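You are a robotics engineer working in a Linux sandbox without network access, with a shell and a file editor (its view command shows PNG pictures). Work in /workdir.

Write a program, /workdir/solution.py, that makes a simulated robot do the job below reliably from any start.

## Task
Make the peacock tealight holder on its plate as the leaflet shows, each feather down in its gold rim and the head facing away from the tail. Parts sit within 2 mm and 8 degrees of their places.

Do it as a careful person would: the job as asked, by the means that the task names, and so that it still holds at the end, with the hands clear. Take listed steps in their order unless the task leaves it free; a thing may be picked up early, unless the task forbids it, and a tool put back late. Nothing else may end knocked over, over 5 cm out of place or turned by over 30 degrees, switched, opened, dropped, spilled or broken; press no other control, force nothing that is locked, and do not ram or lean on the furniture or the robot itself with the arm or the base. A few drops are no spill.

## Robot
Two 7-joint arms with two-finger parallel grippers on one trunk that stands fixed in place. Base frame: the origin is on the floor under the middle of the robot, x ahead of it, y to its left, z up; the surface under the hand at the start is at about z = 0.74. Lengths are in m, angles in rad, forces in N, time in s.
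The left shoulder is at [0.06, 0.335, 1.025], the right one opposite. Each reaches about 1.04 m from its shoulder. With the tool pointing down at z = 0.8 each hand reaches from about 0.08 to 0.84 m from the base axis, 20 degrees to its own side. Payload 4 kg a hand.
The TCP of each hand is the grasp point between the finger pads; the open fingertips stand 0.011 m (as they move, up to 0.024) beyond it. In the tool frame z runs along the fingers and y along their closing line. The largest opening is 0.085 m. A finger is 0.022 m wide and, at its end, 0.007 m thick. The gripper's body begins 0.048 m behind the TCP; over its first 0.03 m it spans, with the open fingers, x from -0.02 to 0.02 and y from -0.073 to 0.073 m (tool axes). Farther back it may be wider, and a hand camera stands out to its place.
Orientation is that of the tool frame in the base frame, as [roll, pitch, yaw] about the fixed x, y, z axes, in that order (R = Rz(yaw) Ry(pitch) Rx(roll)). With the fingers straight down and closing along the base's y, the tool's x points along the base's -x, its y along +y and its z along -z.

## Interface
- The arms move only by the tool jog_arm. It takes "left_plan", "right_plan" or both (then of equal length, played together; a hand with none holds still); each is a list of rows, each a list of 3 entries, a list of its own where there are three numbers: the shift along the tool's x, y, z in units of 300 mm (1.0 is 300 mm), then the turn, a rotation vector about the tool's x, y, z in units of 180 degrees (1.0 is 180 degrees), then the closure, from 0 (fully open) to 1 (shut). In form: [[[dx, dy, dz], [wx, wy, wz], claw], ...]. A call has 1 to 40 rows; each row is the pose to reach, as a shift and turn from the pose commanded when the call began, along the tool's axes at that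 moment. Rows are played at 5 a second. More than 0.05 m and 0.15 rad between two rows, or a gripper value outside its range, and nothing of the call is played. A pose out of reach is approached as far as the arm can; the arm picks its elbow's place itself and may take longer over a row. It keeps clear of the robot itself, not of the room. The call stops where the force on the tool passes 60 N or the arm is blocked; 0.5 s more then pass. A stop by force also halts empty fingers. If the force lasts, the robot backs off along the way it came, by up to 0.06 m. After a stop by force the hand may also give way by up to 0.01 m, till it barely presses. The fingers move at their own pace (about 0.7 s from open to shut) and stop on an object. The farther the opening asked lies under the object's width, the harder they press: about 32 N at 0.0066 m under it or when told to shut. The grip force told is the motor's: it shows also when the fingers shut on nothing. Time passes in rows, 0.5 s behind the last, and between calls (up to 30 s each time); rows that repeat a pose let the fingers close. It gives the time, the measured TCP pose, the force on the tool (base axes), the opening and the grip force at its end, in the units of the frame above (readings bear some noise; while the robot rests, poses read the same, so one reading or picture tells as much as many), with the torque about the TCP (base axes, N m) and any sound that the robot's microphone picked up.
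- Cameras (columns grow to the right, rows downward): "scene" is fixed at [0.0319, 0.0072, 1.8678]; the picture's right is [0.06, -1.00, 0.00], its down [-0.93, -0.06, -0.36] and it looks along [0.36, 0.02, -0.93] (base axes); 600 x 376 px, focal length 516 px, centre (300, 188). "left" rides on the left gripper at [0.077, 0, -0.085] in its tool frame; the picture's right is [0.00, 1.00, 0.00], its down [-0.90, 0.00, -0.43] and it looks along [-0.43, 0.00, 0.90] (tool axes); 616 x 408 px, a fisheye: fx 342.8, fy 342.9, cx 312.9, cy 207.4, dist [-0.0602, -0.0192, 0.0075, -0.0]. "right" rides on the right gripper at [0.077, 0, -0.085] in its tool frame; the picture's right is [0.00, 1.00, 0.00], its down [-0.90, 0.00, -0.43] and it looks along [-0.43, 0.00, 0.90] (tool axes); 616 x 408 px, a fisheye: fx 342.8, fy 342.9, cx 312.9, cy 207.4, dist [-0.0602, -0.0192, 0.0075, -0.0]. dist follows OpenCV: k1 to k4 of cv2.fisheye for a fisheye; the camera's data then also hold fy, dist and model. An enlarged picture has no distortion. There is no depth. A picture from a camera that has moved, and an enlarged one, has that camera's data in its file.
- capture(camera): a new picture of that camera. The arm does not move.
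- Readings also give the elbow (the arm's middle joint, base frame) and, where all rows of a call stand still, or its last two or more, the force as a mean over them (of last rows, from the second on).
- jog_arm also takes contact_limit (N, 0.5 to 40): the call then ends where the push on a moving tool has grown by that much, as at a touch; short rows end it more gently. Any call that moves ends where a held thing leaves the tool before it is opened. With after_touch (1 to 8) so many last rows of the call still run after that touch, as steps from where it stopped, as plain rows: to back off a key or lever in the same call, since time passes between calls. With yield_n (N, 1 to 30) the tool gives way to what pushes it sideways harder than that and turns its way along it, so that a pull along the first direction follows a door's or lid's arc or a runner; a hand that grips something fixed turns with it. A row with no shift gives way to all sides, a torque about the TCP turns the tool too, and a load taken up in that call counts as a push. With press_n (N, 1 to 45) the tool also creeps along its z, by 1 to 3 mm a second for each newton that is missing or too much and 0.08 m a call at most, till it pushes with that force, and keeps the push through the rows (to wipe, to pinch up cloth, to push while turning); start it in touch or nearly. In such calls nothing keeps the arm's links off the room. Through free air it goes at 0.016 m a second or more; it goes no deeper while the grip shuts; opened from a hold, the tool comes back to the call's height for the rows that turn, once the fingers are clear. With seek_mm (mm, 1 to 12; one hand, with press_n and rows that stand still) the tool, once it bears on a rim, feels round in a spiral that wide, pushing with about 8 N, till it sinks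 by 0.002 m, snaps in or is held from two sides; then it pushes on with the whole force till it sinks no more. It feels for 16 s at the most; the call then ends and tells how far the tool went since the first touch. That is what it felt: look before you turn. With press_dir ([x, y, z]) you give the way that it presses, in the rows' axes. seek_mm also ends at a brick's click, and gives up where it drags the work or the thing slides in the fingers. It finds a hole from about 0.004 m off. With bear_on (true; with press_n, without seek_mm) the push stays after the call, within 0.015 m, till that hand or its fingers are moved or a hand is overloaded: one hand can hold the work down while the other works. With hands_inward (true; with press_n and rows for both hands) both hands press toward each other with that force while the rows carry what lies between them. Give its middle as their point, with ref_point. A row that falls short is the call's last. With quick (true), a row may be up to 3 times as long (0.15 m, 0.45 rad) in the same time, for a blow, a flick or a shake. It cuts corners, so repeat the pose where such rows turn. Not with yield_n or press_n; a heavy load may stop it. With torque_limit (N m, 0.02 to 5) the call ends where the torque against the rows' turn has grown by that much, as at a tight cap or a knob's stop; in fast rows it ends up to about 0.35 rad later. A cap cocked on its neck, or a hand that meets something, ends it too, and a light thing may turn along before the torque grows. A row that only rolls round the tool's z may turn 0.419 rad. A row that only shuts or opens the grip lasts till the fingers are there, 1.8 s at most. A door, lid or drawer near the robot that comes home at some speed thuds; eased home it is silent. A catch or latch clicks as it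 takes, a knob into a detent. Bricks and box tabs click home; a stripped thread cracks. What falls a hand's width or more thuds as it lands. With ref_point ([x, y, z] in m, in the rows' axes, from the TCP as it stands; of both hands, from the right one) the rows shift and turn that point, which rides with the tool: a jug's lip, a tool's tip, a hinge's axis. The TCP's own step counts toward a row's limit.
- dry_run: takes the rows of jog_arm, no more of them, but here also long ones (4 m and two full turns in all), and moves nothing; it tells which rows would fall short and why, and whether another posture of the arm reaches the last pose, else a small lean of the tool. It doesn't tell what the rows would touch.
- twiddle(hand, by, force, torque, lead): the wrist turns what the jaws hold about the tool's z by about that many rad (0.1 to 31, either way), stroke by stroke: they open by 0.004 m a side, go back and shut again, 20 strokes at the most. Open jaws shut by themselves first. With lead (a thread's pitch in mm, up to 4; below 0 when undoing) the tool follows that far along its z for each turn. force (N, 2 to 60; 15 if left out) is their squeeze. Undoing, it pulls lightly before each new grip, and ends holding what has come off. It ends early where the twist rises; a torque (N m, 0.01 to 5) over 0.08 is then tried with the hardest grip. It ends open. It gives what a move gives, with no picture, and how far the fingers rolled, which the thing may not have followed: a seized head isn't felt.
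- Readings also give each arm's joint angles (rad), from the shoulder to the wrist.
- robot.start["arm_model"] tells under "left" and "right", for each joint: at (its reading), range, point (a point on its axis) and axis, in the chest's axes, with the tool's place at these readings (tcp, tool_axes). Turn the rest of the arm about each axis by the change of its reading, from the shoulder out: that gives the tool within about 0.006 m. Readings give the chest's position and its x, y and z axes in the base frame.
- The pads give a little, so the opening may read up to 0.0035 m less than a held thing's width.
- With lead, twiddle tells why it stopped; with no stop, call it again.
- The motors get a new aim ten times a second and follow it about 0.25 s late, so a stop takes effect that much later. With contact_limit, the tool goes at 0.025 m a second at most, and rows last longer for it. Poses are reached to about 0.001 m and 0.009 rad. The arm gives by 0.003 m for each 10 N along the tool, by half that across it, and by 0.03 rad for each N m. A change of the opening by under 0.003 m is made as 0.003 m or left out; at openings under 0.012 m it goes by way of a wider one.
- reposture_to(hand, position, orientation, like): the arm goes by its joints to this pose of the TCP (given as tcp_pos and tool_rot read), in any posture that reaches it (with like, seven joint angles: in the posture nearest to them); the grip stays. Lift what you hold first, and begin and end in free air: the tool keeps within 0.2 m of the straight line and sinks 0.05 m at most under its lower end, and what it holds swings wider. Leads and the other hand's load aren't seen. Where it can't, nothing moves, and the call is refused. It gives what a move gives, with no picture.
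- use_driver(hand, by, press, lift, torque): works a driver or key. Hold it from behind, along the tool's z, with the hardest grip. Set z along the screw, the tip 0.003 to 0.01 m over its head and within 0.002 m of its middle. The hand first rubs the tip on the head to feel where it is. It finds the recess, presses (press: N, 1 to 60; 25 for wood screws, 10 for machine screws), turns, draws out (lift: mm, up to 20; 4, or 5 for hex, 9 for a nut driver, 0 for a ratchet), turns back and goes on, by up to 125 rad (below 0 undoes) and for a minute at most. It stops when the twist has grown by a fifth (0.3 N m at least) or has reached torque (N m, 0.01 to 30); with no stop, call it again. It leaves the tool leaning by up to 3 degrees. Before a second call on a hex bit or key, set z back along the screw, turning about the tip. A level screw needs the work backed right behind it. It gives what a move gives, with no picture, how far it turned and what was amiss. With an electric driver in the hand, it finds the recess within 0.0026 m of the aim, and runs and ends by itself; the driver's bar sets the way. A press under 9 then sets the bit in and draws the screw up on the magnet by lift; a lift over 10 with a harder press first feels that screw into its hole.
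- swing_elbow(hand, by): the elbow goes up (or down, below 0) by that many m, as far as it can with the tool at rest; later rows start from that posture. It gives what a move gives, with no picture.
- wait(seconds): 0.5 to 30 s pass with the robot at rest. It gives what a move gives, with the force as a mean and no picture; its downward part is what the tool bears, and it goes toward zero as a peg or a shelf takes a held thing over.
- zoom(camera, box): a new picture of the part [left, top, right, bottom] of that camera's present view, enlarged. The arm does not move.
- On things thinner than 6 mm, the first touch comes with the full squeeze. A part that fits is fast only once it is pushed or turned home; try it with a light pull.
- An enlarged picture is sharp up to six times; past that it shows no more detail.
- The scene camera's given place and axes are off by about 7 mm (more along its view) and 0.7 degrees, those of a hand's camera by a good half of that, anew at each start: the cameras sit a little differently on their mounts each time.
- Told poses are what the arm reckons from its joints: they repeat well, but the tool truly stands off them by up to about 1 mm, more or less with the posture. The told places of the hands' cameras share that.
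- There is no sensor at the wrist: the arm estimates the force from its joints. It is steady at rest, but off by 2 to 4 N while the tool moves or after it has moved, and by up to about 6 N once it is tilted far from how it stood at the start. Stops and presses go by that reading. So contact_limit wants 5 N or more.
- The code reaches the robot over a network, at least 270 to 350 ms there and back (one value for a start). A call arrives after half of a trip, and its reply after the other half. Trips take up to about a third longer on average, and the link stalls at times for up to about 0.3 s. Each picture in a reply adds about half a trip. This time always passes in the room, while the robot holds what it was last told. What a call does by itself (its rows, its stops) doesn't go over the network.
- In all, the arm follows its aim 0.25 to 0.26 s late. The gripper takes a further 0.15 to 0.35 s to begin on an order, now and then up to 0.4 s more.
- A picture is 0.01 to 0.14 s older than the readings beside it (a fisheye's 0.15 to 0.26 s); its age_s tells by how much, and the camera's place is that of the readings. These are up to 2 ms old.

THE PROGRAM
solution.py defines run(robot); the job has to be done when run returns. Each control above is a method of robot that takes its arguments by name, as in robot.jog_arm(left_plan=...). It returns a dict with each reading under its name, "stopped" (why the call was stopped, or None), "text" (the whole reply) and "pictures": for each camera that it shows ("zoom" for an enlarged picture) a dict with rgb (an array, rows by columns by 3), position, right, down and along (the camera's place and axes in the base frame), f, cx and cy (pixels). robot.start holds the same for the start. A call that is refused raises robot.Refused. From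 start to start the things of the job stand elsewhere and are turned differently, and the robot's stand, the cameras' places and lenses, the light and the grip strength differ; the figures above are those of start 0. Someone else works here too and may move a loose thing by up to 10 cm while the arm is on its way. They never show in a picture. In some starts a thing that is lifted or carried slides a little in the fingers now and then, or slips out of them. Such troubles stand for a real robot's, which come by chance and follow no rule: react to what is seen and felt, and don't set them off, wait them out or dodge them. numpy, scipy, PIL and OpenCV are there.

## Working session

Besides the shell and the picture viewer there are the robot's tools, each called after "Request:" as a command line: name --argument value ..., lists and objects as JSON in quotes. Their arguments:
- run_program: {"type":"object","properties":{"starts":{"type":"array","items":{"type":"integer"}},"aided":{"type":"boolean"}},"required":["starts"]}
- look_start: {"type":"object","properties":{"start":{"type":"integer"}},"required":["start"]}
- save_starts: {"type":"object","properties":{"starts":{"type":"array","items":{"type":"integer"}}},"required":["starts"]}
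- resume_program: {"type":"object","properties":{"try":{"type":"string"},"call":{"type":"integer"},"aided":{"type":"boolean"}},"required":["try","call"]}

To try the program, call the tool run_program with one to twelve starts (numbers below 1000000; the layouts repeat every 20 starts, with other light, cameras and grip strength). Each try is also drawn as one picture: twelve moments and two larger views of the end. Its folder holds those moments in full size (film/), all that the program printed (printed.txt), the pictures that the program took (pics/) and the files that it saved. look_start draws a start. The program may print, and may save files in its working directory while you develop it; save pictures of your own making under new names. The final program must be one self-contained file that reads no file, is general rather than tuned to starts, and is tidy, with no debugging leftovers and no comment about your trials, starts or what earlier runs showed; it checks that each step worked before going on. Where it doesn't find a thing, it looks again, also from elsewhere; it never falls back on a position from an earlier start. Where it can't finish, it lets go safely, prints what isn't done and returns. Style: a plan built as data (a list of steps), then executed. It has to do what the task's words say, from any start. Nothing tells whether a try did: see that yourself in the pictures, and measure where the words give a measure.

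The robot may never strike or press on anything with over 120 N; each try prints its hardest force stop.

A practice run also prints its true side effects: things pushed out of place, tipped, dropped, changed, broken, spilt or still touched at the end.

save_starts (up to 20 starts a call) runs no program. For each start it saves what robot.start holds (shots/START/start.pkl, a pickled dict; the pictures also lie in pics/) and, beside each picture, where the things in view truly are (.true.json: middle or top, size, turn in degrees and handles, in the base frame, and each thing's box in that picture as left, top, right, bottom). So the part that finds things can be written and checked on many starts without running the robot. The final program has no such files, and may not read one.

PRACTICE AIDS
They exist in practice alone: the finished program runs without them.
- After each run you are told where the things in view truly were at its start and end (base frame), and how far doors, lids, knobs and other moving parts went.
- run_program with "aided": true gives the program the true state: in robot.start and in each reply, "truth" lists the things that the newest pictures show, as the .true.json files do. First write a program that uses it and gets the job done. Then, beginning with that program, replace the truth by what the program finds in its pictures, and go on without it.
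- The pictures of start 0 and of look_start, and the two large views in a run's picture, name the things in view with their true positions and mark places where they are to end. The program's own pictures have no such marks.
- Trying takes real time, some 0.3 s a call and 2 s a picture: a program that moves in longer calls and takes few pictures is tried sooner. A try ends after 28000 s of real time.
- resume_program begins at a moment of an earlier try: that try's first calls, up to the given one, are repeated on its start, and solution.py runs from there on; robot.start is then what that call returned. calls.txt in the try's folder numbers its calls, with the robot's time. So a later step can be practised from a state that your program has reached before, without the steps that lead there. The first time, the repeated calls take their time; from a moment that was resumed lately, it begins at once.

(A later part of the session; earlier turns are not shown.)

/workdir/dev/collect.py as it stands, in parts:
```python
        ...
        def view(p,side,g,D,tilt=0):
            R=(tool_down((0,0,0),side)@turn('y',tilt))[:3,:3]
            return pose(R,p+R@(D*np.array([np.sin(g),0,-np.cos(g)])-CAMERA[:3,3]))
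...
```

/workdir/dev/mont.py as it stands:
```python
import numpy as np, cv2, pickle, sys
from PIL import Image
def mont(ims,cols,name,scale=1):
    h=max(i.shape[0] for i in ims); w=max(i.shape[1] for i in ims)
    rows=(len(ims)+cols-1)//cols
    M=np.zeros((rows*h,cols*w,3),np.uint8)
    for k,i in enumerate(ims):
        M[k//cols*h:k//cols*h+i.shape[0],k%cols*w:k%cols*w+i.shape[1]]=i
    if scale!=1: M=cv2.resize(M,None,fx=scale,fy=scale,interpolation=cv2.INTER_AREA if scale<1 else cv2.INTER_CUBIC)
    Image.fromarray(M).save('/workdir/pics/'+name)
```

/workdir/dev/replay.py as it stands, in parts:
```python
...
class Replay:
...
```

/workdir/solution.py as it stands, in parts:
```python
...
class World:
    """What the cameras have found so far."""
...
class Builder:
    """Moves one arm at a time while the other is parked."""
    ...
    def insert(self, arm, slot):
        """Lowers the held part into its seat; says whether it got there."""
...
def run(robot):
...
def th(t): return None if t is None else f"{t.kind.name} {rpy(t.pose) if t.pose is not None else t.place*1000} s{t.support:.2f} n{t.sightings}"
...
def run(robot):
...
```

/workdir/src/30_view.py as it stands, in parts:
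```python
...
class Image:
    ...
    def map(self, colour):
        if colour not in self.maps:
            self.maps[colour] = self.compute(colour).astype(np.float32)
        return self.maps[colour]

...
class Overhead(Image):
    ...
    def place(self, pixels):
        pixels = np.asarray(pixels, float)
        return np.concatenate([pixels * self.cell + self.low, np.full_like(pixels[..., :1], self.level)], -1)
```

Request:
run_program --starts '[9,11,16,2,3,5]' --aided true

```text
start 9: the program ran to its end; ended at 1768 s after 897 calls; force stops 0; side effects: none; picture: runs/026_start9/film.png
truly, at the start (base frame, m): peacock plate middle [0.462, 0.025, 0.772], turned -90.0 degrees; purple silk bangle middle [0.291, -0.002, 0.754], turned 173.0 degrees; gold silk bangle middle [0.293, -0.322, 0.751], turned -54.0 degrees; purple silk bangle middle [0.418, -0.266, 0.756], turned -107.0 degrees; candle cup middle [0.478, -0.174, 0.761], turned -84.0 degrees; tealight middle [0.617, -0.227, 0.748], turned 117.0 degrees; peacock head middle [0.54, -0.302, 0.791], turned 26.0 degrees; large teal feather middle [0.65, 0.28, 0.746], turned 78.0 degrees; large blue feather middle [0.578, 0.266, 0.757], turned 139.0 degrees; large teal feather middle [0.533, 0.404, 0.746], turned -133.0 degrees; large blue feather middle [0.33, 0.246, 0.757], turned 140.0 degrees; large teal feather middle [0.374, 0.326, 0.757], turned -71.0 degrees; large blue feather middle [0.49, 0.337, 0.757], turned -30.0 degrees; large teal feather middle [0.478, 0.272, 0.757], turned -35.0 degrees; small green feather middle [0.588, 0.328, 0.757], turned -97.0 degrees; small green feather middle [0.38, 0.268, 0.757], turned -155.0 degrees
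truly, at the end (base frame, m): peacock plate middle [0.462, 0.025, 0.772], turned -90.0 degrees; purple silk bangle middle [0.444, 0.026, 0.768], turned 176.0 degrees; gold silk bangle middle [0.444, 0.025, 0.778], turned -54.0 degrees; purple silk bangle middle [0.445, 0.025, 0.788], turned -109.0 degrees; candle cup middle [0.444, 0.025, 0.794], turned -84.0 degrees; tealight middle [0.444, 0.026, 0.806], turned 113.0 degrees; peacock head middle [0.378, 0.026, 0.803], turned -90.0 degrees; large teal feather middle [0.53, -0.024, 0.769], turned -31.0 degrees; large blue feather middle [0.494, -0.06, 0.769], turned -60.0 degrees; large teal feather middle [0.444, 0.124, 0.769], turned 89.0 degrees; large blue feather middle [0.494, 0.111, 0.769], turned 60.0 degrees; large teal feather middle [0.529, 0.074, 0.769], turned 31.0 degrees; large blue feather middle [0.542, 0.025, 0.769], turned 0.0 degrees; large teal feather middle [0.445, -0.073, 0.769], turned -92.0 degrees; small green feather middle [0.493, -0.013, 0.769], turned -39.0 degrees; small green feather middle [0.459, -0.035, 0.769], turned -76.0 degrees
large blue feather in outer rim 4: the large blue feather is no longer where it was
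gold bangle number 2 on the post: the gold bangle has moved in the fingers
tealight in the cup: the tealight slipped out of the fingers
tealight in the cup: the tealight slipped out of the fingers
tealight in the cup: the tealight slipped out of the fingers
tealight in the cup: the fingers did not close on the tealight
tealight in the cup: the tealight slipped out of the fingers
tealight in the cup: the tealight slipped out of the fingers
tealight in the cup: the tealight slipped out of the fingers
tealight in the cup: the tealight slipped out of the fingers
tealight in the cup: the tealight has moved in the fingers
The peacock tealight holder is finished.
calls 897 sim 1768 cpu 119 real 1181

start 11: the program ran to its end; ended at 1409 s after 717 calls; force stops 0; side effects: none; picture: runs/026_start11/film.png
truly, at the start (base frame, m): peacock plate middle [0.463, -0.075, 0.772], turned -90.0 degrees; purple silk bangle middle [0.296, -0.069, 0.756], turned -109.0 degrees; gold silk bangle middle [0.364, -0.428, 0.754], turned -79.0 degrees; purple silk bangle middle [0.459, -0.347, 0.756], turned 83.0 degrees; candle cup middle [0.329, -0.347, 0.761], turned -161.0 degrees; tealight middle [0.599, -0.338, 0.756], turned 34.0 degrees; peacock head middle [0.581, -0.469, 0.75], turned -147.0 degrees; large teal feather middle [0.556, 0.178, 0.757], turned 69.0 degrees; large blue feather middle [0.641, 0.191, 0.746], turned -124.0 degrees; large teal feather middle [0.494, 0.25, 0.757], turned 117.0 degrees; large blue feather middle [0.452, 0.105, 0.757], turned 85.0 degrees; large teal feather middle [0.37, 0.196, 0.757], turned 117.0 degrees; large blue feather middle [0.442, 0.314, 0.746], turned 141.0 degrees; large teal feather middle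 [0.286, 0.064, 0.752], turned -154.0 degrees; small green feather middle [0.452, 0.174, 0.757], turned 143.0 degrees; small green feather middle [0.272, 0.223, 0.746], turned -101.0 degrees
truly, at the end (base frame, m): peacock plate middle [0.463, -0.075, 0.772], turned -90.0 degrees; purple silk bangle middle [0.445, -0.075, 0.768], turned -113.0 degrees; gold silk bangle middle [0.446, -0.075, 0.778], turned -80.0 degrees; purple silk bangle middle [0.445, -0.074, 0.788], turned 85.0 degrees; candle cup middle [0.445, -0.074, 0.794], turned -161.0 degrees; tealight middle [0.445, -0.075, 0.806], turned 60.0 degrees; peacock head middle [0.379, -0.074, 0.803], turned -90.0 degrees; large teal feather middle [0.445, -0.173, 0.769], turned -90.0 degrees; large blue feather middle [0.543, -0.075, 0.769], turned 0.0 degrees; large teal feather middle [0.446, 0.023, 0.769], turned 90.0 degrees; large blue feather middle [0.494, -0.159, 0.769], turned -60.0 degrees; large teal feather middle [0.53, -0.026, 0.769], turned 30.0 degrees; large blue feather middle [0.494, 0.011, 0.769], turned 60.0 degrees; large teal feather middle [0.53, -0.124, 0.769], turned -31.0 degrees; small green feather middle [0.494, -0.113, 0.769], turned -39.0 degrees; small green feather middle [0.46, -0.014, 0.769], turned 77.0 degrees
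The peacock tealight holder is finished.
calls 717 sim 1408 cpu 85 real 963

start 16: the program ran to its end; ended at 1364 s after 712 calls; force stops 0; side effects: none; picture: runs/026_start16/film.png
truly, at the start (base frame, m): peacock plate middle [0.579, -0.177, 0.772], turned 94.0 degrees; purple silk bangle middle [0.396, -0.375, 0.756], turned 129.0 degrees; gold silk bangle middle [0.456, -0.494, 0.756], turned 49.0 degrees; purple silk bangle middle [0.577, -0.567, 0.745], turned 29.0 degrees; candle cup middle [0.545, -0.37, 0.761], turned -90.0 degrees; tealight middle [0.656, -0.407, 0.759], turned 25.0 degrees; peacock head middle [0.593, -0.471, 0.791], turned 107.0 degrees; large teal feather middle [0.644, 0.004, 0.757], turned -17.0 degrees; large blue feather middle [0.787, 0.058, 0.746], turned 56.0 degrees; large teal feather middle [0.592, 0.227, 0.746], turned 9.0 degrees; large blue feather middle [0.417, -0.089, 0.757], turned 7.0 degrees; large teal feather middle [0.639, 0.199, 0.746], turned 155.0 degrees; large blue feather middle [0.536, 0.127, 0.757], turned -153.0 degrees; large teal feather middle [0.462, 0.059, 0.757], turned -92.0 degrees; small green feather middle [0.415, -0.048, 0.757], turned -169.0 degrees; small green feather middle [0.419, -0.17, 0.757], turned 126.0 degrees
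truly, at the end (base frame, m): peacock plate middle [0.579, -0.177, 0.772], turned 94.0 degrees; purple silk bangle middle [0.596, -0.175, 0.768], turned -168.0 degrees; gold silk bangle middle [0.596, -0.177, 0.778], turned 49.0 degrees; purple silk bangle middle [0.596, -0.175, 0.788], turned 30.0 degrees; candle cup middle [0.597, -0.176, 0.794], turned -90.0 degrees; tealight middle [0.597, -0.175, 0.806], turned 25.0 degrees; peacock head middle [0.662, -0.171, 0.803], turned 94.0 degrees; large teal feather middle [0.59, -0.078, 0.769], turned 95.0 degrees; large blue feather middle [0.553, -0.264, 0.769], turned -115.0 degrees; large teal feather middle [0.603, -0.273, 0.769], turned -86.0 degrees; large blue feather middle [0.542, -0.094, 0.769], turned 125.0 degrees; large teal feather middle [0.515, -0.231, 0.769], turned -146.0 degrees; large blue feather middle [0.498, -0.182, 0.769], turned -176.0 degrees; large teal feather middle [0.508, -0.132, 0.769], turned 154.0 degrees; small green feather middle [0.578, -0.116, 0.769], turned 108.0 degrees; small green feather middle [0.544, -0.141, 0.769], turned 146.0 degrees
The peacock tealight holder is finished.
calls 712 sim 1364 cpu 91 real 950

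start 2: the program ran to its end; ended at 1261 s after 668 calls; force stops 0; side effects: none; picture: runs/026_start2/film.png
truly, at the start (base frame, m): peacock plate middle [0.513, -0.025, 0.772], turned -90.0 degrees; purple silk bangle middle [0.354, -0.208, 0.756], turned 90.0 degrees; gold silk bangle middle [0.354, -0.325, 0.756], turned 33.0 degrees; purple silk bangle middle [0.495, -0.315, 0.756], turned -90.0 degrees; candle cup middle [0.507, -0.235, 0.761], turned 178.0 degrees; tealight middle [0.57, -0.241, 0.759], turned -122.0 degrees; peacock head middle [0.553, -0.388, 0.78], turned 57.0 degrees; large teal feather middle [0.594, 0.154, 0.757], turned -17.0 degrees; large blue feather middle [0.616, 0.224, 0.757], turned -74.0 degrees; large teal feather middle [0.507, 0.275, 0.757], turned -103.0 degrees; large blue feather middle [0.673, 0.278, 0.746], turned 62.0 degrees; large teal feather middle [0.426, 0.273, 0.757], turned -118.0 degrees; large blue feather middle [0.401, 0.369, 0.746], turned -141.0 degrees; large teal feather middle [0.453, 0.203, 0.757], turned 91.0 degrees; small green feather middle [0.336, 0.017, 0.746], turned -102.0 degrees; small green feather middle [0.354, -0.044, 0.757], turned -116.0 degrees
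truly, at the end (base frame, m): peacock plate middle [0.513, -0.025, 0.772], turned -90.0 degrees; purple silk bangle middle [0.494, -0.024, 0.768], turned 91.0 degrees; gold silk bangle middle [0.494, -0.026, 0.778], turned 32.0 degrees; purple silk bangle middle [0.495, -0.025, 0.788], turned -62.0 degrees; candle cup middle [0.496, -0.025, 0.794], turned -167.0 degrees; tealight middle [0.496, -0.024, 0.806], turned -108.0 degrees; peacock head middle [0.429, -0.025, 0.803], turned -90.0 degrees; large teal feather middle [0.495, -0.123, 0.769], turned -90.0 degrees; large blue feather middle [0.544, -0.11, 0.769], turned -60.0 degrees; large teal feather middle [0.58, 0.024, 0.769], turned 31.0 degrees; large blue feather middle [0.544, 0.06, 0.769], turned 61.0 degrees; large teal feather middle [0.495, 0.073, 0.769], turned 90.0 degrees; large blue feather middle [0.593, -0.025, 0.769], turned -1.0 degrees; large teal feather middle [0.58, -0.074, 0.769], turned -30.0 degrees; small green feather middle [0.544, 0.013, 0.769], turned 40.0 degrees; small green feather middle [0.51, -0.085, 0.769], turned -76.0 degrees
small green feather in inner rim 3: the small green feather is no longer where it was
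The peacock tealight holder is finished.
calls 668 sim 1261 cpu 88 real 871

start 3: the program ran to its end; ended at 1169 s after 634 calls; force stops 0; side effects: none; picture: runs/026_start3/film.png
truly, at the start (base frame, m): peacock plate middle [0.513, -0.075, 0.772], turned -90.0 degrees; purple silk bangle middle [0.382, -0.299, 0.756], turned 29.0 degrees; gold silk bangle middle [0.374, -0.408, 0.756], turned 34.0 degrees; purple silk bangle middle [0.495, -0.365, 0.756], turned -90.0 degrees; candle cup middle [0.48, -0.282, 0.761], turned -123.0 degrees; tealight middle [0.652, -0.355, 0.755], turned -32.0 degrees; peacock head middle [0.546, -0.459, 0.78], turned 104.0 degrees; large teal feather middle [0.617, 0.123, 0.757], turned 0.0 degrees; large blue feather middle [0.553, 0.166, 0.757], turned -78.0 degrees; large teal feather middle [0.376, 0.3, 0.746], turned -51.0 degrees; large blue feather middle [0.376, -0.1, 0.757], turned 87.0 degrees; large teal feather middle [0.586, 0.311, 0.746], turned -13.0 degrees; large blue feather middle [0.505, 0.319, 0.746], turned 134.0 degrees; large teal feather middle [0.352, 0.146, 0.757], turned 48.0 degrees; small green feather middle [0.322, 0.019, 0.746], turned -102.0 degrees; small green feather middle [0.415, 0.169, 0.757], turned -107.0 degrees
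truly, at the end (base frame, m): peacock plate middle [0.513, -0.075, 0.772], turned -90.0 degrees; purple silk bangle middle [0.495, -0.076, 0.768], turned 31.0 degrees; gold silk bangle middle [0.495, -0.074, 0.778], turned 33.0 degrees; purple silk bangle middle [0.495, -0.075, 0.788], turned -92.0 degrees; candle cup middle [0.495, -0.075, 0.794], turned -123.0 degrees; tealight middle [0.495, -0.074, 0.806], turned -31.0 degrees; peacock head middle [0.429, -0.074, 0.803], turned -90.0 degrees; large teal feather middle [0.58, -0.124, 0.769], turned -31.0 degrees; large blue feather middle [0.544, -0.16, 0.769], turned -60.0 degrees; large teal feather middle [0.495, 0.023, 0.769], turned 90.0 degrees; large blue feather middle [0.594, -0.075, 0.769], turned 0.0 degrees; large teal feather middle [0.579, -0.026, 0.769], turned 30.0 degrees; large blue feather middle [0.544, 0.01, 0.769], turned 60.0 degrees; large teal feather middle [0.495, -0.172, 0.769], turned -91.0 degrees; small green feather middle [0.51, -0.014, 0.769], turned 76.0 degrees; small green feather middle [0.544, -0.113, 0.769], turned -38.0 degrees
peacock head in its socket: the peacock head is no longer where it was
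The peacock tealight holder is finished.
calls 634 sim 1169 cpu 80 real 808

start 5: the program ran to its end; ended at 536 s after 281 calls; force stops 0; side effects: none; picture: runs/026_start5/film.png
truly, at the start (base frame, m): peacock plate middle [0.513, -0.125, 0.772], turned -90.0 degrees; purple silk bangle middle [0.341, -0.324, 0.754], turned 34.0 degrees; gold silk bangle middle [0.386, -0.439, 0.756], turned 94.0 degrees; purple silk bangle middle [0.486, -0.455, 0.756], turned 93.0 degrees; candle cup middle [0.534, -0.31, 0.761], turned -84.0 degrees; tealight middle [0.602, -0.34, 0.759], turned -109.0 degrees; peacock head middle [0.515, -0.391, 0.791], turned -27.0 degrees; large teal feather middle [0.583, 0.055, 0.757], turned 123.0 degrees; large blue feather middle [0.734, 0.101, 0.746], turned 24.0 degrees; large teal feather middle [0.443, 0.272, 0.746], turned 13.0 degrees; large blue feather middle [0.628, 0.201, 0.757], turned 119.0 degrees; large teal feather middle [0.421, 0.197, 0.757], turned 148.0 degrees; large blue feather middle [0.587, 0.27, 0.746], turned -80.0 degrees; large teal feather middle [0.367, -0.011, 0.757], turned -175.0 degrees; small green feather middle [0.529, 0.078, 0.757], turned -41.0 degrees; small green feather middle [0.37, -0.09, 0.757], turned -132.0 degrees
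truly, at the end (base frame, m): peacock plate middle [0.513, -0.125, 0.772], turned -90.0 degrees; purple silk bangle middle [0.341, -0.324, 0.754], turned 34.0 degrees; gold silk bangle middle [0.386, -0.439, 0.756], turned 94.0 degrees; purple silk bangle middle [0.486, -0.455, 0.756], turned 93.0 degrees; candle cup middle [0.534, -0.31, 0.761], turned -84.0 degrees; tealight middle [0.602, -0.34, 0.759], turned -109.0 degrees; peacock head middle [0.515, -0.391, 0.791], turned -27.0 degrees; large teal feather middle [0.583, 0.055, 0.757], turned 123.0 degrees; large blue feather middle [0.734, 0.101, 0.746], turned 24.0 degrees; large teal feather middle [0.443, 0.272, 0.746], turned 13.0 degrees; large blue feather middle [0.628, 0.201, 0.757], turned 119.0 degrees; large teal feather middle [0.421, 0.197, 0.757], turned 148.0 degrees; large blue feather middle [0.587, 0.27, 0.746], turned -80.0 degrees; large teal feather middle [0.367, -0.011, 0.757], turned -175.0 degrees; small green feather middle [0.544, -0.163, 0.769], turned -39.0 degrees; small green feather middle [0.51, -0.185, 0.769], turned -76.0 degrees
small green feather in inner rim 1: no grasp was found for the small green feather
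small green feather in inner rim 5: no grasp was found for the small green feather
small green feather in inner rim 5: no grasp was found for the small green feather
small green feather in inner rim 5: no grasp was found for the small green feather
small green feather in inner rim 5: no grasp was found for the small green feather
small green feather in inner rim 5: no grasp was found for the small green feather
small green feather in inner rim 5: no grasp was found for the small green feather
small green feather in inner rim 5: no grasp was found for the small green feather
small green feather in inner rim 5: no grasp was found for the small green feather
small green feather in inner rim 5: no grasp was found for the small green feather
small green feather in inner rim 5: no grasp was found for the small green feather
small green feather in inner rim 5: no grasp was found for the small green feather
small green feather in inner rim 5: no grasp was found for the small green feather
small green feather in inner rim 5: no grasp was found for the small green feather
small green feather in inner rim 5: no grasp was found for the small green feather
small green feather in inner rim 5: no grasp was found for the small green feather
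small green feather in inner rim 5: no grasp was found for the small green feather
Not done: small green feather in inner rim 5; large teal feather in outer rim 1; large teal feather in outer rim 3; large teal feather in outer rim 5; large teal feather in outer rim 7; large blue feather in outer rim 2; large blue feather in outer rim 4; large blue feather in outer rim 6; purple bangle number 1 on the post; gold bangle number 2 on the post; purple bangle number 3 on the post; candle cup in the post; tealight in the cup; peacock head in its socket
calls 281 sim 536 cpu 46 real 372
```

```bash
cd /workdir/dev; grep -n "ex \|examine\|topple\|choose_grasp\|drag" ../runs/026_start5/trace.txt | cut -c1-260 | sed -n '1,6p;14,24p'; echo; grep -n "tealight" ../runs/026_start9/trace.txt | head -3 | cut -c1-100; cat tw.sh
```

```text
29:[  44    163] examine right peacock head [ 546.8 -430.1  758. ] s0.80 n1 -> peacock head [ 517.7 -387.4  751.7   -0.    -0.  -117.7] s0.77 n1 mid [ 516.3 -390.1  791.8] TRUE peacock head [ 515. -391.  791.] yaw-27 tilt0 
30:[  51    174] examine right small green feather [ 335.  -192.1  747. ] s0.80 n6 -> small green feather [ 337.1 -196.6  747.9  -90.1   27.7  102.6] s0.92 n1 mid [ 330.6 -194.7  746.2] TRUE small green  [370. -90. 757.] yaw-132 tilt0 
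31:[  51    174] topple False small green feather [ 337.1 -196.6  747.9  -90.1   27.7  102.6] s0.92 n1 
32:[  51    174] choose_grasp left w12 gap3.5 lean90 cost36.3 [ -12.3  -24.3   11.9 -102.     0.   -26.8] tool [ 325.4 -198.8  775.1  167.9    0.9  102.6] 
36:[  74    227] examine left small green feather [ 377.6 -227.8  760.5] s0.80 n2 -> small green feather [ 373.5 -222.7  751.7   -0.    -0.   -84.8] s1.00 n1 mid [ 373.8 -226.4  757.4] TRUE purple silk  [ 341. -324.  754.] yaw34 tilt17 
37:[  74    227] choose_grasp none 
89:[ 168    368] examine left small green feather [335.   80.5 747. ] s0.80 n6 -> small green feather [338.3  72.2 743.5 -26.6 -12.7  67.7] s0.93 n1 mid [336.7  75.5 749.4] TRUE large teal f [367. -11. 757.] yaw-175 tilt0 
90:[ 168    368] choose_grasp right w16 gap3.5 lean20 cost10.5 [  3.   -0.5  31.3 180.  -20.  170. ] tool [ 324.5   74.3  771.6 -156.9   -1.4 -129.7] 
109:[ 205    431] examine right small green feather [ 373.5 -222.7  751.7   -0.    -0.   -84.8] s1.00 n1 -> small green feather [ 375.  -221.6  751.7   -0.    -0.   -85. ] s0.99 n1 mid [ 375.4 -225.3  756.9] TRUE purple silk  [ 341. -324.  754.] yaw34 tilt17 
110:[ 205    431] choose_grasp none 
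111:[ 205    431] drag TROUBLE no grasp was found for the small green feather
113:[ 210    438] examine right small green feather [ 375.  -221.6  751.7   -0.    -0.   -85. ] s0.99 n1 -> small green feather [ 374.8 -222.1  751.7    0.     0.   -85. ] s1.00 n1 mid [ 375.1 -225.8  756.1] TRUE purple silk  [ 341. -324.  754.] yaw34 tilt17 
114:[ 210    438] choose_grasp none 
115:[ 210    438] drag TROUBLE no grasp was found for the small green feather
117:[ 215    444] examine right small green feather [ 374.8 -222.1  751.7    0.     0.   -85. ] s1.00 n1 -> small green feather [ 374.6 -221.7  751.7   -0.    -0.   -84.6] s0.99 n1 mid [ 375.  -225.4  756.3] TRUE purple silk  [ 341. -324.  754.] yaw34 tilt17 
118:[ 215    444] choose_grasp none 
119:[ 215    444] drag TROUBLE no grasp was found for the small green feather

18:      tealight [ 617.7 -228.2  747. ] s0.80 n4
302:[ 626   1230] examine right tealight [ 477.4 -169.8  758.6] s0.80 n1 -> None  
315:[ 654   1274] examine right tealight [ 622.1 -222.8  747.6] s0.80 n8 -> tealight [ 617.8 -225.9 
#!/bin/bash
# tw.sh run from to [width]: all trace lines in a range of calls
grep -v "^      " /workdir/runs/$1/trace.txt | awk -F'[][ ]+' -v a=$2 -v b=$3 '$2>=a && $2<=b' | grep -v "insert TROUBLE\|attempt TROUBLE\|calibrate\|survey" | sed 's/  */ /g; s/small green feather/green/g; s/large \(teal\|blue\) feather/\1/g; s/examine \(\w*\).*->/ex \1/; s/measure_load/ml/; s/track_plate/tp/' | cut -c1-${4:-150}
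```

View /workdir/runs/026_start5/film/11_536s.png

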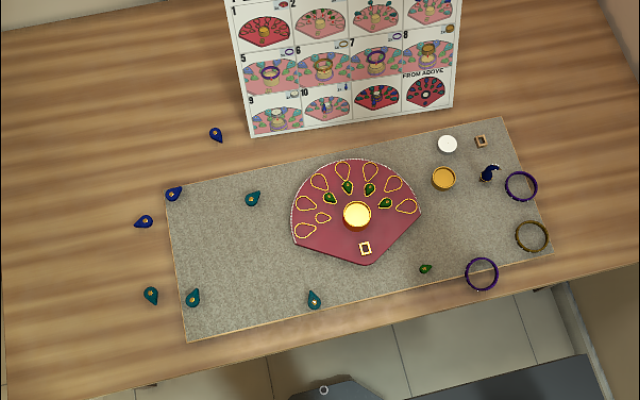

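```bash
cd /workdir/dev; cat rec.py replay.py; sed -n 1,29p ../runs/026_start5/trace.txt | cut -c1-200; ./tw.sh 026_start5 51 80 220
```

```text
"""rec.py run...: replays tries with their own program and stores light records of all align calls in runs/X/aligns.pkl"""
import sys, importlib.util, pickle; sys.path.insert(0,'/workdir/dev')
from replay import *
def record(run):
    spec = importlib.util.spec_from_file_location('old', f'/workdir/runs/{run}/solution.py'); M = importlib.util.module_from_spec(spec); sys.modules['old']=M; spec.loader.exec_module(M); M.REPLAY = True
    R = Replay(run); A = []; B = []; f = M.align; pic = R.picture
    R.picture = lambda i: dict(pic(i), index=i)
    def g(*a, **k):
        r = f(*a, **k); m = a[0]; w = B[0].world; arm = B[0].arm
        ms = [m, getattr(m, 'shape', None), getattr(getattr(m, 'shape', None), 'shape', None)]
        kind = [q.name for q in M.PARTS if any(x is y and x is not None for x in ms for y in (q.outline[0], q.shape, getattr(q, 'face', None)))]
        fr = sys._getframe(1); who = [fr.f_code.co_name]
        while fr.f_back and len(who) < 10: fr = fr.f_back; who.append(fr.f_code.co_name)
        A.append(dict(run=run, call=R.i, who=[n for n in who if n not in ('g', '<listcomp>', '<genexpr>', 'best_of', 'fit', 'align')], kind=kind[0] if kind else None, colour=a[1], start=a[3], reach=a[4], give=k.get('give', a[5] if len(a) > 5 else None),
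                      views=[(v.picture['index'], v.lens.mount, v.lens.grey, v.lens.lift, v.opening, v.distance) for v in a[2]], pose=r.pose, support=r.support, count=r.expected,
                      matrix=getattr(m, 'matrix', None), plate=w.plate, table=w.table, seated={str(s): T for s, T in w.seated.items()},
                      load=arm.load and (arm.load.kind.name, arm.load.pose, arm.load.grasp.hold.width)))
        return r
    M.align = g
    init = M.Builder.__init__
    def keep(s, r): init(s, r); B.append(s)
    M.Builder.__init__ = keep
    try: M.run(R)
    except End as e: print('replay:', e)
    pickle.dump(A, open(f'/workdir/runs/{run}/aligns.pkl', 'wb'))
RS = {}
def aligns(*runs): return [a for run in runs for a in pickle.load(open(f'/workdir/runs/{run}/aligns.pkl', 'rb'))]
def replay_of(a):
    if a['run'] not in RS: RS[a['run']] = Replay(a['run'])
    return RS[a['run']]
def views(M, a): return [M.View(replay_of(a).picture(i), M.Lens(m, g, l), o, d) for i, m, g, l, o, d in a['views']]
def kind_of(M, a): return next(k for k in M.PARTS if k.name == a['kind'])
def true_near(a, p):
    ts = replay_of(a).log[a['call']-1][2].get('truth') or []
    ts = ts.get('things') if isinstance(ts, dict) else ts
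    ts = [t for t in ts if (a['kind'] or 'plate').split()[-1] in t['name']]
    return min(ts, key=lambda t: np.linalg.norm(np.array(t['centre'])-p)) if ts else None
def draw(M, v, items, text='', gain=1.3, size=500, centre=None, half=None, mask=None):
    im = np.clip(255*(v.raw/255.)**(1/gain), 0, 255).astype(np.uint8)
    if mask is not None: im[mask] = im[mask]*0.7+(0, 0, 60)
    x0 = y0 = 0
    if centre is not None:
        c = np.round(v.project(centre)).astype(int); r = int(half/np.linalg.norm(centre-v.eye)*v.f)
        im = cv2.getRectSubPix(im, (2*r+1, 2*r+1), (float(c[0]), float(c[1]))); x0, y0 = c-r
    sc = size/im.shape[1]; im = cv2.resize(im, None, fx=sc, fy=sc, interpolation=cv2.INTER_CUBIC if sc > 1 else cv2.INTER_AREA)
    for (model, T), col in zip(items, ((0, 255, 255), (255, 255, 0), (255, 0, 255))):
        pts = model.outline(v, T)[0] if hasattr(model, 'outline') else model
        for p in (v.project(M.moved(T, pts))-(x0, y0)+.5)*sc-.5:
            if abs(p).max() < 5000: cv2.circle(im, tuple(np.round(p*16).astype(int)), 12, col, -1, cv2.LINE_AA, 4)
    cv2.putText(im, text, (3, 16), 0, 0.55, (255, 255, 255), 2)
    return im
if __name__ == '__main__':
    for run in sys.argv[1:]: record(run)
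"""replay(run, stop): runs the present program on a recorded try's replies."""
import sys, glob, os, pickle, cv2, numpy as np
def build(extra=()):
    src = ''.join(open(f).read() for f in sorted(glob.glob('/workdir/src/*.py'))) + open('/workdir/dev/trace.py').read() + ''.join(open(f).read() for f in extra)
    open('/workdir/dev/_all.py', 'w').write(src + '\nREPLAY = True\n')
    sys.path.insert(0, '/workdir/dev'); import _all
    return _all
class End(BaseException): pass
class Replay:
    class Refused(Exception): pass
    def __init__(s, run, stop=10**9):
        D = pickle.load(open(f'/workdir/runs/{run}/log.pkl', 'rb')); s.start, s.log, s.i, s.stop = D['start'], D['log'], 0, stop
        files = sorted(glob.glob(f'/workdir/runs/{run}/pics/*_zoom.png'), key=lambda f: int(os.path.basename(f).split('_')[0]))
        s.files = dict(zip([i for i, l in enumerate(s.log) if l[0] == 'zoom'], files))
    def picture(s, i):
        return dict(s.log[i][2]['pictures']['zoom'], rgb=cv2.imread(s.files[i])[..., ::-1].copy())
    def __getattr__(s, name):
        def call(**k):
            if s.i >= min(s.stop, len(s.log)): raise End('end')
            n, kk, r = s.log[s.i]
            if n != name: raise End(f'diverged at {s.i}: {name} for {n}')
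            if isinstance(r, str): s.i += 1; raise s.Refused(r)
            if n == 'zoom': r = dict(r, pictures={'zoom': s.picture(s.i)})
            s.i += 1
            return r
        return call
[  21     64] survey plate [ 496. -124.  763.    0.    0.    4.] mat [ 495.6 -118.5  751.     0.    -0.     0.3] leaflet [ 698.3 -170.7  740.    -0.    -0.    -3.9] grey [array([133., 128., 108.]), ar
      small green feather [531.5 170.9 758. ] s0.80 n6
      small green feather [528.1  81.7 758. ] s0.80 n6
      small green feather [335.   80.5 747. ] s0.80 n6
      small green feather [373.5 -88.  758. ] s0.80 n7
      large teal feather [579.3  61.1 758. ] s0.80 n6
      large teal feather [441.2 275.  747. ] s0.80 n5
      large teal feather [415.8 202.3 758. ] s0.80 n6
      large teal feather [362.8  -8.3 758. ] s0.80 n7
      large blue feather [583.3 272.9 747. ] s0.80 n5
      large blue feather [735.  108.5 747. ] s0.80 n5
      large blue feather [624.8 207.6 758. ] s0.80 n5
      small green feather [ 335.  -192.1  747. ] s0.80 n6
      candle cup [ 538.9 -306.4  758. ] s0.80 n6
      tealight [ 611.  -332.9  758. ] s0.80 n6
      wooden stand [ 599.6 -405.4  758. ] s0.80 n5
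      peacock head [ 546.8 -430.1  758. ] s0.80 n1
      purple bangle [ 507.9 -447.4  758. ] s0.80 n4
      purple bangle [ 347.3 -320.6  758. ] s0.80 n6
      gold bangle [ 395.3 -448.6  758. ] s0.80 n2
      gold bangle [ 380.1 -432.8  758. ] s0.80 n3
      tealight [ 535.1 -444.1  758. ] s0.80 n1
      wooden stand [ 517.7 -387.5  758. ] s0.80 n1
      large blue feather [ 526.4 -378.9  758. ] s0.80 n3
      purple bangle [ 472.2 -445.4  758. ] s0.80 n2
      tealight [ 534.3 -307.3  758. ] s0.80 n1 
[  28     94] calibrate [ 495.5 -124.3  764.6    0.     0.    -0.1] misfit 1.3 mount [-0.4 -4.2 -5.8 -3.8 -6.8 -1. ] 
[  37    148] calibrate [ 494.4 -125.2  762.8    0.     0.     0. ] misfit 1.0 mount [-1.2 -1.   5.8 -0.4 -8.3 -2.4] 
[  44    163] examine right peacock head [ 546.8 -430.1  758. ] s0.80 n1 -> peacock head [ 517.7 -387.4  751.7   -0.    -0.  -117.7] s0.77 n1 mid [ 516.3 -390.1  791.8] TRUE peacock head [ 515. -391. 
[ 51 174] ex right green [ 337.1 -196.6 747.9 -90.1 27.7 102.6] s0.92 n1 mid [ 330.6 -194.7 746.2] TRUE small green [370. -90. 757.] yaw-132 tilt0 
[ 51 174] topple False green [ 337.1 -196.6 747.9 -90.1 27.7 102.6] s0.92 n1 
[ 51 174] choose_grasp left w12 gap3.5 lean90 cost36.3 [ -12.3 -24.3 11.9 -102. 0. -26.8] tool [ 325.4 -198.8 775.1 167.9 0.9 102.6] 
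[ 60 195] pick opening 11.7 F 15.0 load [-13. -25.5 6. -90. 0. -26.8] 
[ 67 216] lay_down green [ 377.6 -227.8 760.5] s0.80 n2 
[ 67 216] attempt ==== green in inner rim 1 False 
[ 74 227] ex left green [ 373.5 -222.7 751.7 -0. -0. -84.8] s1.00 n1 mid [ 373.8 -226.4 757.4] TRUE purple silk [ 341. -324. 754.] yaw34 tilt17 
[ 74 227] choose_grasp none 
[ 74 227] drag TROUBLE no grasp was found for the green
[ 79 235] ex left green [366.7 -93.4 751.7 0. 0. 47.9] s1.00 n1 mid [369.2 -90.7 757.5] TRUE small green [370. -90. 757.] yaw-132 tilt0 
[ 79 235] choose_grasp left w16 gap3.5 lean0 cost-1.8 [ 0. 0. 28.7 180. 0. 180. ] tool [ 366.7 -93.4 780.4 180. -0. -132.1] 
```

```bash
cd /workdir/dev; cat > at.py <<'EOF'
"""from at import *: M, B = at(run, call): the run's own program replayed up to a call"""
import sys, importlib.util; sys.path.insert(0,'/workdir/dev')
from replay import *
np.set_printoptions(precision=1,suppress=True,linewidth=200)
def at(run, call):
    spec = importlib.util.spec_from_file_location('old', f'/workdir/runs/{run}/solution.py'); M = importlib.util.module_from_spec(spec); sys.modules['old']=M; spec.loader.exec_module(M); M.REPLAY = True
    R = Replay(run, call); B = []
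    init = M.Builder.__init__
    def keep(s, r): init(s, r); B.append(s)
    M.Builder.__init__ = keep
    try: M.run(R)
    except End as e: print('replay:', e)
    return M, B[0], R
if __name__ == '__main__':
    M, B, R = at(sys.argv[1], int(sys.argv[2]))
    for t in B.world.things: print(M.th(t))
EOF
python at.py 026_start5 75
```

```text
small green feather in inner rim 1: no grasp was found for the small green feather
calls 75 sim 233 cpu 16 real 16
replay: end
small green feather [531.5 170.9 758. ] s0.80 n6
small green feather [528.1  81.7 758. ] s0.80 n6
small green feather [335.   80.5 747. ] s0.80 n6
small green feather [370.3 -90.9 758.7] s0.80 n8
large teal feather [579.3  61.1 758. ] s0.80 n6
large teal feather [441.2 275.  747. ] s0.80 n5
large teal feather [415.8 202.3 758. ] s0.80 n6
large teal feather [362.8  -8.3 758. ] s0.80 n7
large blue feather [583.3 272.9 747. ] s0.80 n5
large blue feather [735.  108.5 747. ] s0.80 n5
large blue feather [624.8 207.6 758. ] s0.80 n5
candle cup [ 538.1 -310.6  758.7] s0.80 n8
tealight [ 607.5 -337.1  758.7] s0.80 n7
wooden stand [ 596.2 -409.6  758.7] s0.80 n6
purple bangle [ 341.3 -321.6  758.7] s0.80 n8
gold bangle [ 387.8 -438.2  758.7] s0.80 n5
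purple bangle [ 487.2 -454.   758.7] s0.80 n3
peacock head [ 517.7 -387.4  751.7   -0.    -0.  -117.7] s0.77 n1
wooden stand [ 359.8 -220.7  758.7] s0.80 n1
small green feather [ 373.5 -222.7  751.7   -0.    -0.   -84.8] s1.00 n1
```

```bash
cd /workdir/dev; cat > q2.py <<'EOF'
from at import *
from mont import mont
import rec
run='026_start5'
import importlib.util
spec = importlib.util.spec_from_file_location('old', f'/workdir/runs/{run}/solution.py'); M = importlib.util.module_from_spec(spec); sys.modules['old']=M; spec.loader.exec_module(M); M.REPLAY = True
R=Replay(run,130); ims=[]
f=M.World.sightings
def g(w,view,colour,but=None):
    r=f(w,view,colour,but)
    if colour=='wood':
        for t,c in r:
            print(R.i,M.th(t))
            if t.place[0]<0.45:
                im=view.raw.copy().astype(np.uint8); m=view.map('wood')>0.5
                im2=im.copy(); im2[m]=(255,0,255); cv2.drawContours(im2,[c.astype(np.int32).reshape(-1,1,2)],-1,(0,255,0),1)
                ims.extend([im,im2])
    return r
M.World.sightings=g
try: M.run(R)
except End: pass
cv2.imwrite('/workdir/pics/m.png',np.hstack(ims[:2])[...,::-1])
EOF
python q2.py; cat ../src/30_view.py
```

```text
21 wooden stand [ 592.9 -405.   758. ] s0.80 n1
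21 wooden stand [ 591.9 -403.2  758. ] s0.80 n1
21 wooden stand [ 517.7 -387.5  758. ] s0.80 n1
21 wooden stand [ 596.  -405.9  758. ] s0.80 n1
21 wooden stand [ 599.6 -405.4  758. ] s0.80 n1
21 wooden stand [ 597.8 -402.4  758. ] s0.80 n1
44 wooden stand [ 596.2 -409.6  758.7] s0.80 n1
74 wooden stand [ 359.8 -220.7  758.7] s0.80 n1
small green feather in inner rim 1: no grasp was found for the small green feather
calls 130 sim 310 cpu 22 real 22
# ---------------------------------------------------------------- pictures

CAMERA = pose(spin([0, -25.48 * DEG, 0]) @ spin([0, 0, np.pi / 2]), (0.0768, 0.0, -0.0845))
WIDE_BOX = (70, 0, 556, 370)
TABLE_GUESS = 0.74

# Per colour: the middle and half-width of its hue in degrees, and the chroma at which it begins.
HUES = {"green": (150, 38, 0.30), "teal": (212, 23, 0.38), "blue": (258, 22, 0.32), "purple": (306, 25, 0.32),
        "red": (3, 28, 0.22), "gold": (91, 21, 0.34), "wood": (58, 20, 0.13)}


def ramp(value, middle, width):
    return np.clip((value - middle) / width + 0.5, 0, 1)


def sample(mask, pixels):
    """The mask at these pixels; outside the picture its nearest border counts."""
    at = np.clip(np.round(pixels).astype(int), 0, np.array(mask.shape[::-1]) - 1)
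    return mask[at[..., 1], at[..., 0]]


def disc(radius):
    size = 2 * max(int(round(radius)), 1) + 1
    return cv2.getStructuringElement(cv2.MORPH_ELLIPSE, (size, size))


@dataclass(eq=False)
class Lens:
    """What calibration finds for one hand camera: the errors of its mount and its height, and its colour of the felt."""
    mount: np.ndarray = field(default_factory=lambda: np.eye(4))
    grey: np.ndarray = field(default_factory=lambda: np.array([155.0, 145.0, 121.0]))
    lift: float = 0.0


class Image:
    """A white-balanced picture with maps, from 0 to 1, of how much each pixel is of a colour."""

    def __init__(self, rgb, cell):
        self.rgb, self.cell = rgb.astype(np.float32), cell
        self.maps = {}

    @cached_property
    def tone(self):
        r, g, b = cv2.split(np.log(cv2.GaussianBlur(self.rgb, (0, 0), 0.8) + 12))
        u, v = (r - g) / 2 ** 0.5, (r + g - 2 * b) / 6 ** 0.5
        return np.degrees(np.arctan2(v, u)), np.hypot(u, v), (r + g + b) / 3 - np.log(140)

    def map(self, colour):
        if colour not in self.maps:
            self.maps[colour] = self.compute(colour).astype(np.float32)
        return self.maps[colour]

    def compute(self, colour):
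        hue, chroma, light = self.tone
        if colour == "any":
            return np.log(cv2.GaussianBlur(self.rgb, (0, 0), 1.0) + 20)
        if colour == "shine":
            return cv2.GaussianBlur(self.rgb[..., 1] - 0.5 * self.rgb[..., 2], (0, 0), 0.6) / 60
        if colour == "dark":
            return np.clip(-np.log(cv2.GaussianBlur(self.rgb.max(2), (0, 0), 0.8) / 128 + 0.2), -0.1, 0.7) / 0.6
        if colour == "shade":
            return np.clip(-np.log(cv2.GaussianBlur(self.rgb[..., 0], (0, 0), 0.8) / 128 + 0.12), 0.3, 2) / 2
        if colour == "felt":
            return ramp(-chroma, -0.13, 0.1) * ramp(light, -0.85, 0.2)
        if colour == "paper":
            return ramp(-chroma, -0.14, 0.12) * ramp(light, 0.0, 0.3)
        if colour == "white":
            scale = self.cell / (8 * MM)
            small = cv2.resize(np.clip(light * 80 + 160, 0, 255).astype(np.uint8), None, fx=scale, fy=scale,
                               interpolation=cv2.INTER_AREA)
            around = cv2.resize(cv2.medianBlur(small, 13).astype(np.float32), light.shape[::-1]) / 80 - 2
            return ramp(light - around, 0.25, 0.25) * ramp(-chroma, -0.22, 0.1) * ramp(light, -0.05, 0.2)
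        middle, half, start = HUES[colour]
        off = np.abs((hue - middle + 180) % 360 - 180)
        likeness = ramp(chroma, start, 0.6 * start) * ramp(-off, -half, 8)
        if colour == "gold":
            r, g, b = cv2.split(self.rgb)
            return np.maximum(likeness, ramp(g, 180, 20) * ramp(g - b, 10, 12) * ramp(g - 0.75 * r - 0.25 * b, 0, 8))
        return likeness

    def blobs(self, colour, allowed):
        """The outer contours of the patches of a colour, with small gaps closed."""
        mask = ((self.map(colour) > 0.5) & allowed).astype(np.uint8)
        mask = cv2.morphologyEx(mask, cv2.MORPH_CLOSE, disc(1.5 * MM / self.cell))
        if self.cell < 0.8 * MM:
            mask = cv2.morphologyEx(mask, cv2.MORPH_OPEN, disc(0.9 * MM / self.cell))
        contours = cv2.findContours(mask, cv2.RETR_EXTERNAL, cv2.CHAIN_APPROX_NONE)[0]
        return [c[:, 0] for c in contours if cv2.contourArea(cv2.convexHull(c)) * self.cell ** 2 > 60 * MM ** 2]


class View(Image):
    """An enlarged (pinhole) picture of a hand camera, with the place it was taken from."""

    def __init__(self, picture, lens, opening, distance):
        self.picture, self.lens, self.opening, self.distance = picture, lens, opening, distance
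        self.raw = picture["rgb"]
        super().__init__(self.raw * (128 / lens.grey), distance / picture["f"])
        self.f = picture["f"]
        self.centre = np.array([picture["cx"], picture["cy"]]) - 0.5
        axes = np.array([picture["right"], picture["down"], picture["along"]]).T
        self.told = pose(Rotation.from_matrix(axes).as_matrix(), picture["position"] + UP * lens.lift)
        self.tool = self.told @ inv(CAMERA)

    @property
    def camera(self):
        return self.told @ self.lens.mount

    @property
    def eye(self):
        return self.camera[:3, 3]

    def project(self, points):
        q = moved(inv(self.camera), points)
        return q[..., :2] / np.maximum(q[..., 2:], 0.01) * self.f + self.centre

    def rays(self, pixels):
        flat = (np.asarray(pixels, float) - self.centre) / self.f
        return np.concatenate([flat, np.ones_like(flat[..., :1])], -1) @ self.camera[:3, :3].T

    def on_level(self, pixels, z):
        """Where the rays through these pixels meet the level z."""
        rays = self.rays(pixels)
        return self.eye + rays * (z - self.eye[2]) / np.minimum(rays[..., 2:], -1e-3)

    def contains(self, pixels, border=2):
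        size = np.array(self.raw.shape[1::-1])
        return ((pixels >= border) & (pixels <= size - 1 - border)).all(-1)

    def across(self, T, points, tangents, outward):
        """The pixels of edge points and the edges' outward normals in the picture."""
        pixels = self.project(moved(T, points))
        along = unit(self.project(moved(T, points + 1e-4 * tangents)) - pixels)
        normals = along[:, ::-1] * (1, -1)
        out = self.project(moved(T, points + 1e-4 * unit(outward))) - pixels
        return pixels, normals * np.sign((normals * out).sum(1))[:, None]

    def cover(self, bodies, margin=0):
        """The mask of the pixels that convex bodies cover, grown by a margin in pixels."""
        mask = np.zeros(self.raw.shape[:2], np.uint8)
        for body in bodies:
            hull = cv2.convexHull(np.clip(self.project(body), -3e4, 3e4).astype(np.float32))
            cv2.fillConvexPoly(mask, np.round(hull * 16).astype(np.int32), 1, shift=4)
        return (cv2.dilate(mask, disc(margin)) if margin else mask) > 0

    def gripper(self):
        """The mask of the hand's own fingers."""
        return self.cover([moved(self.tool, body) for body in gripper_bodies(self.opening)], self.f / 70)


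def balanced(views, area):
    """The views with each lens's white balance taken from an area that, but for the plate, is mostly felt."""
    for lens in {view.lens for view in views}:
        felt = [view.raw[view.cover([area]) & ~view.gripper() & (view.map("red") < 0.5)] for view in views if view.lens is lens]
        lens.grey = np.median(np.vstack(felt), 0)
    return [View(view.picture, view.lens, view.opening, view.distance) for view in views]


class Overhead(Image):
    """Views laid flat on one level and seen from above; each spot comes from the nearest camera."""

    def __init__(self, views, blind, low, high, level, cell):
        self.low, self.level = np.array(low, float), level
        x, y = np.meshgrid(*(np.arange(a, b, cell) for a, b in zip(low, high)))
        self.points = np.dstack([x, y, np.full_like(x, level)])
        nearest = np.full(x.shape, np.inf)
        rgb = np.full(self.points.shape, 128, np.float32)
        for view in views:
            pixels = view.project(self.points).astype(np.float32)
            distance = np.linalg.norm(self.points - view.eye, axis=2)
            better = view.contains(pixels) & ~sample(blind(view), pixels) & (distance < nearest)
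            smooth = cv2.GaussianBlur(view.raw * (128 / view.lens.grey).astype(np.float32), (0, 0), 0.4 * max(cell / view.cell, 0.5))
            rgb[better] = cv2.remap(smooth, pixels, None, cv2.INTER_LINEAR)[better]
            nearest[better] = distance[better]
        self.seen = np.isfinite(nearest)
        super().__init__(rgb, cell)

    def place(self, pixels):
        pixels = np.asarray(pixels, float)
        return np.concatenate([pixels * self.cell + self.low, np.full_like(pixels[..., :1], self.level)], -1)
```

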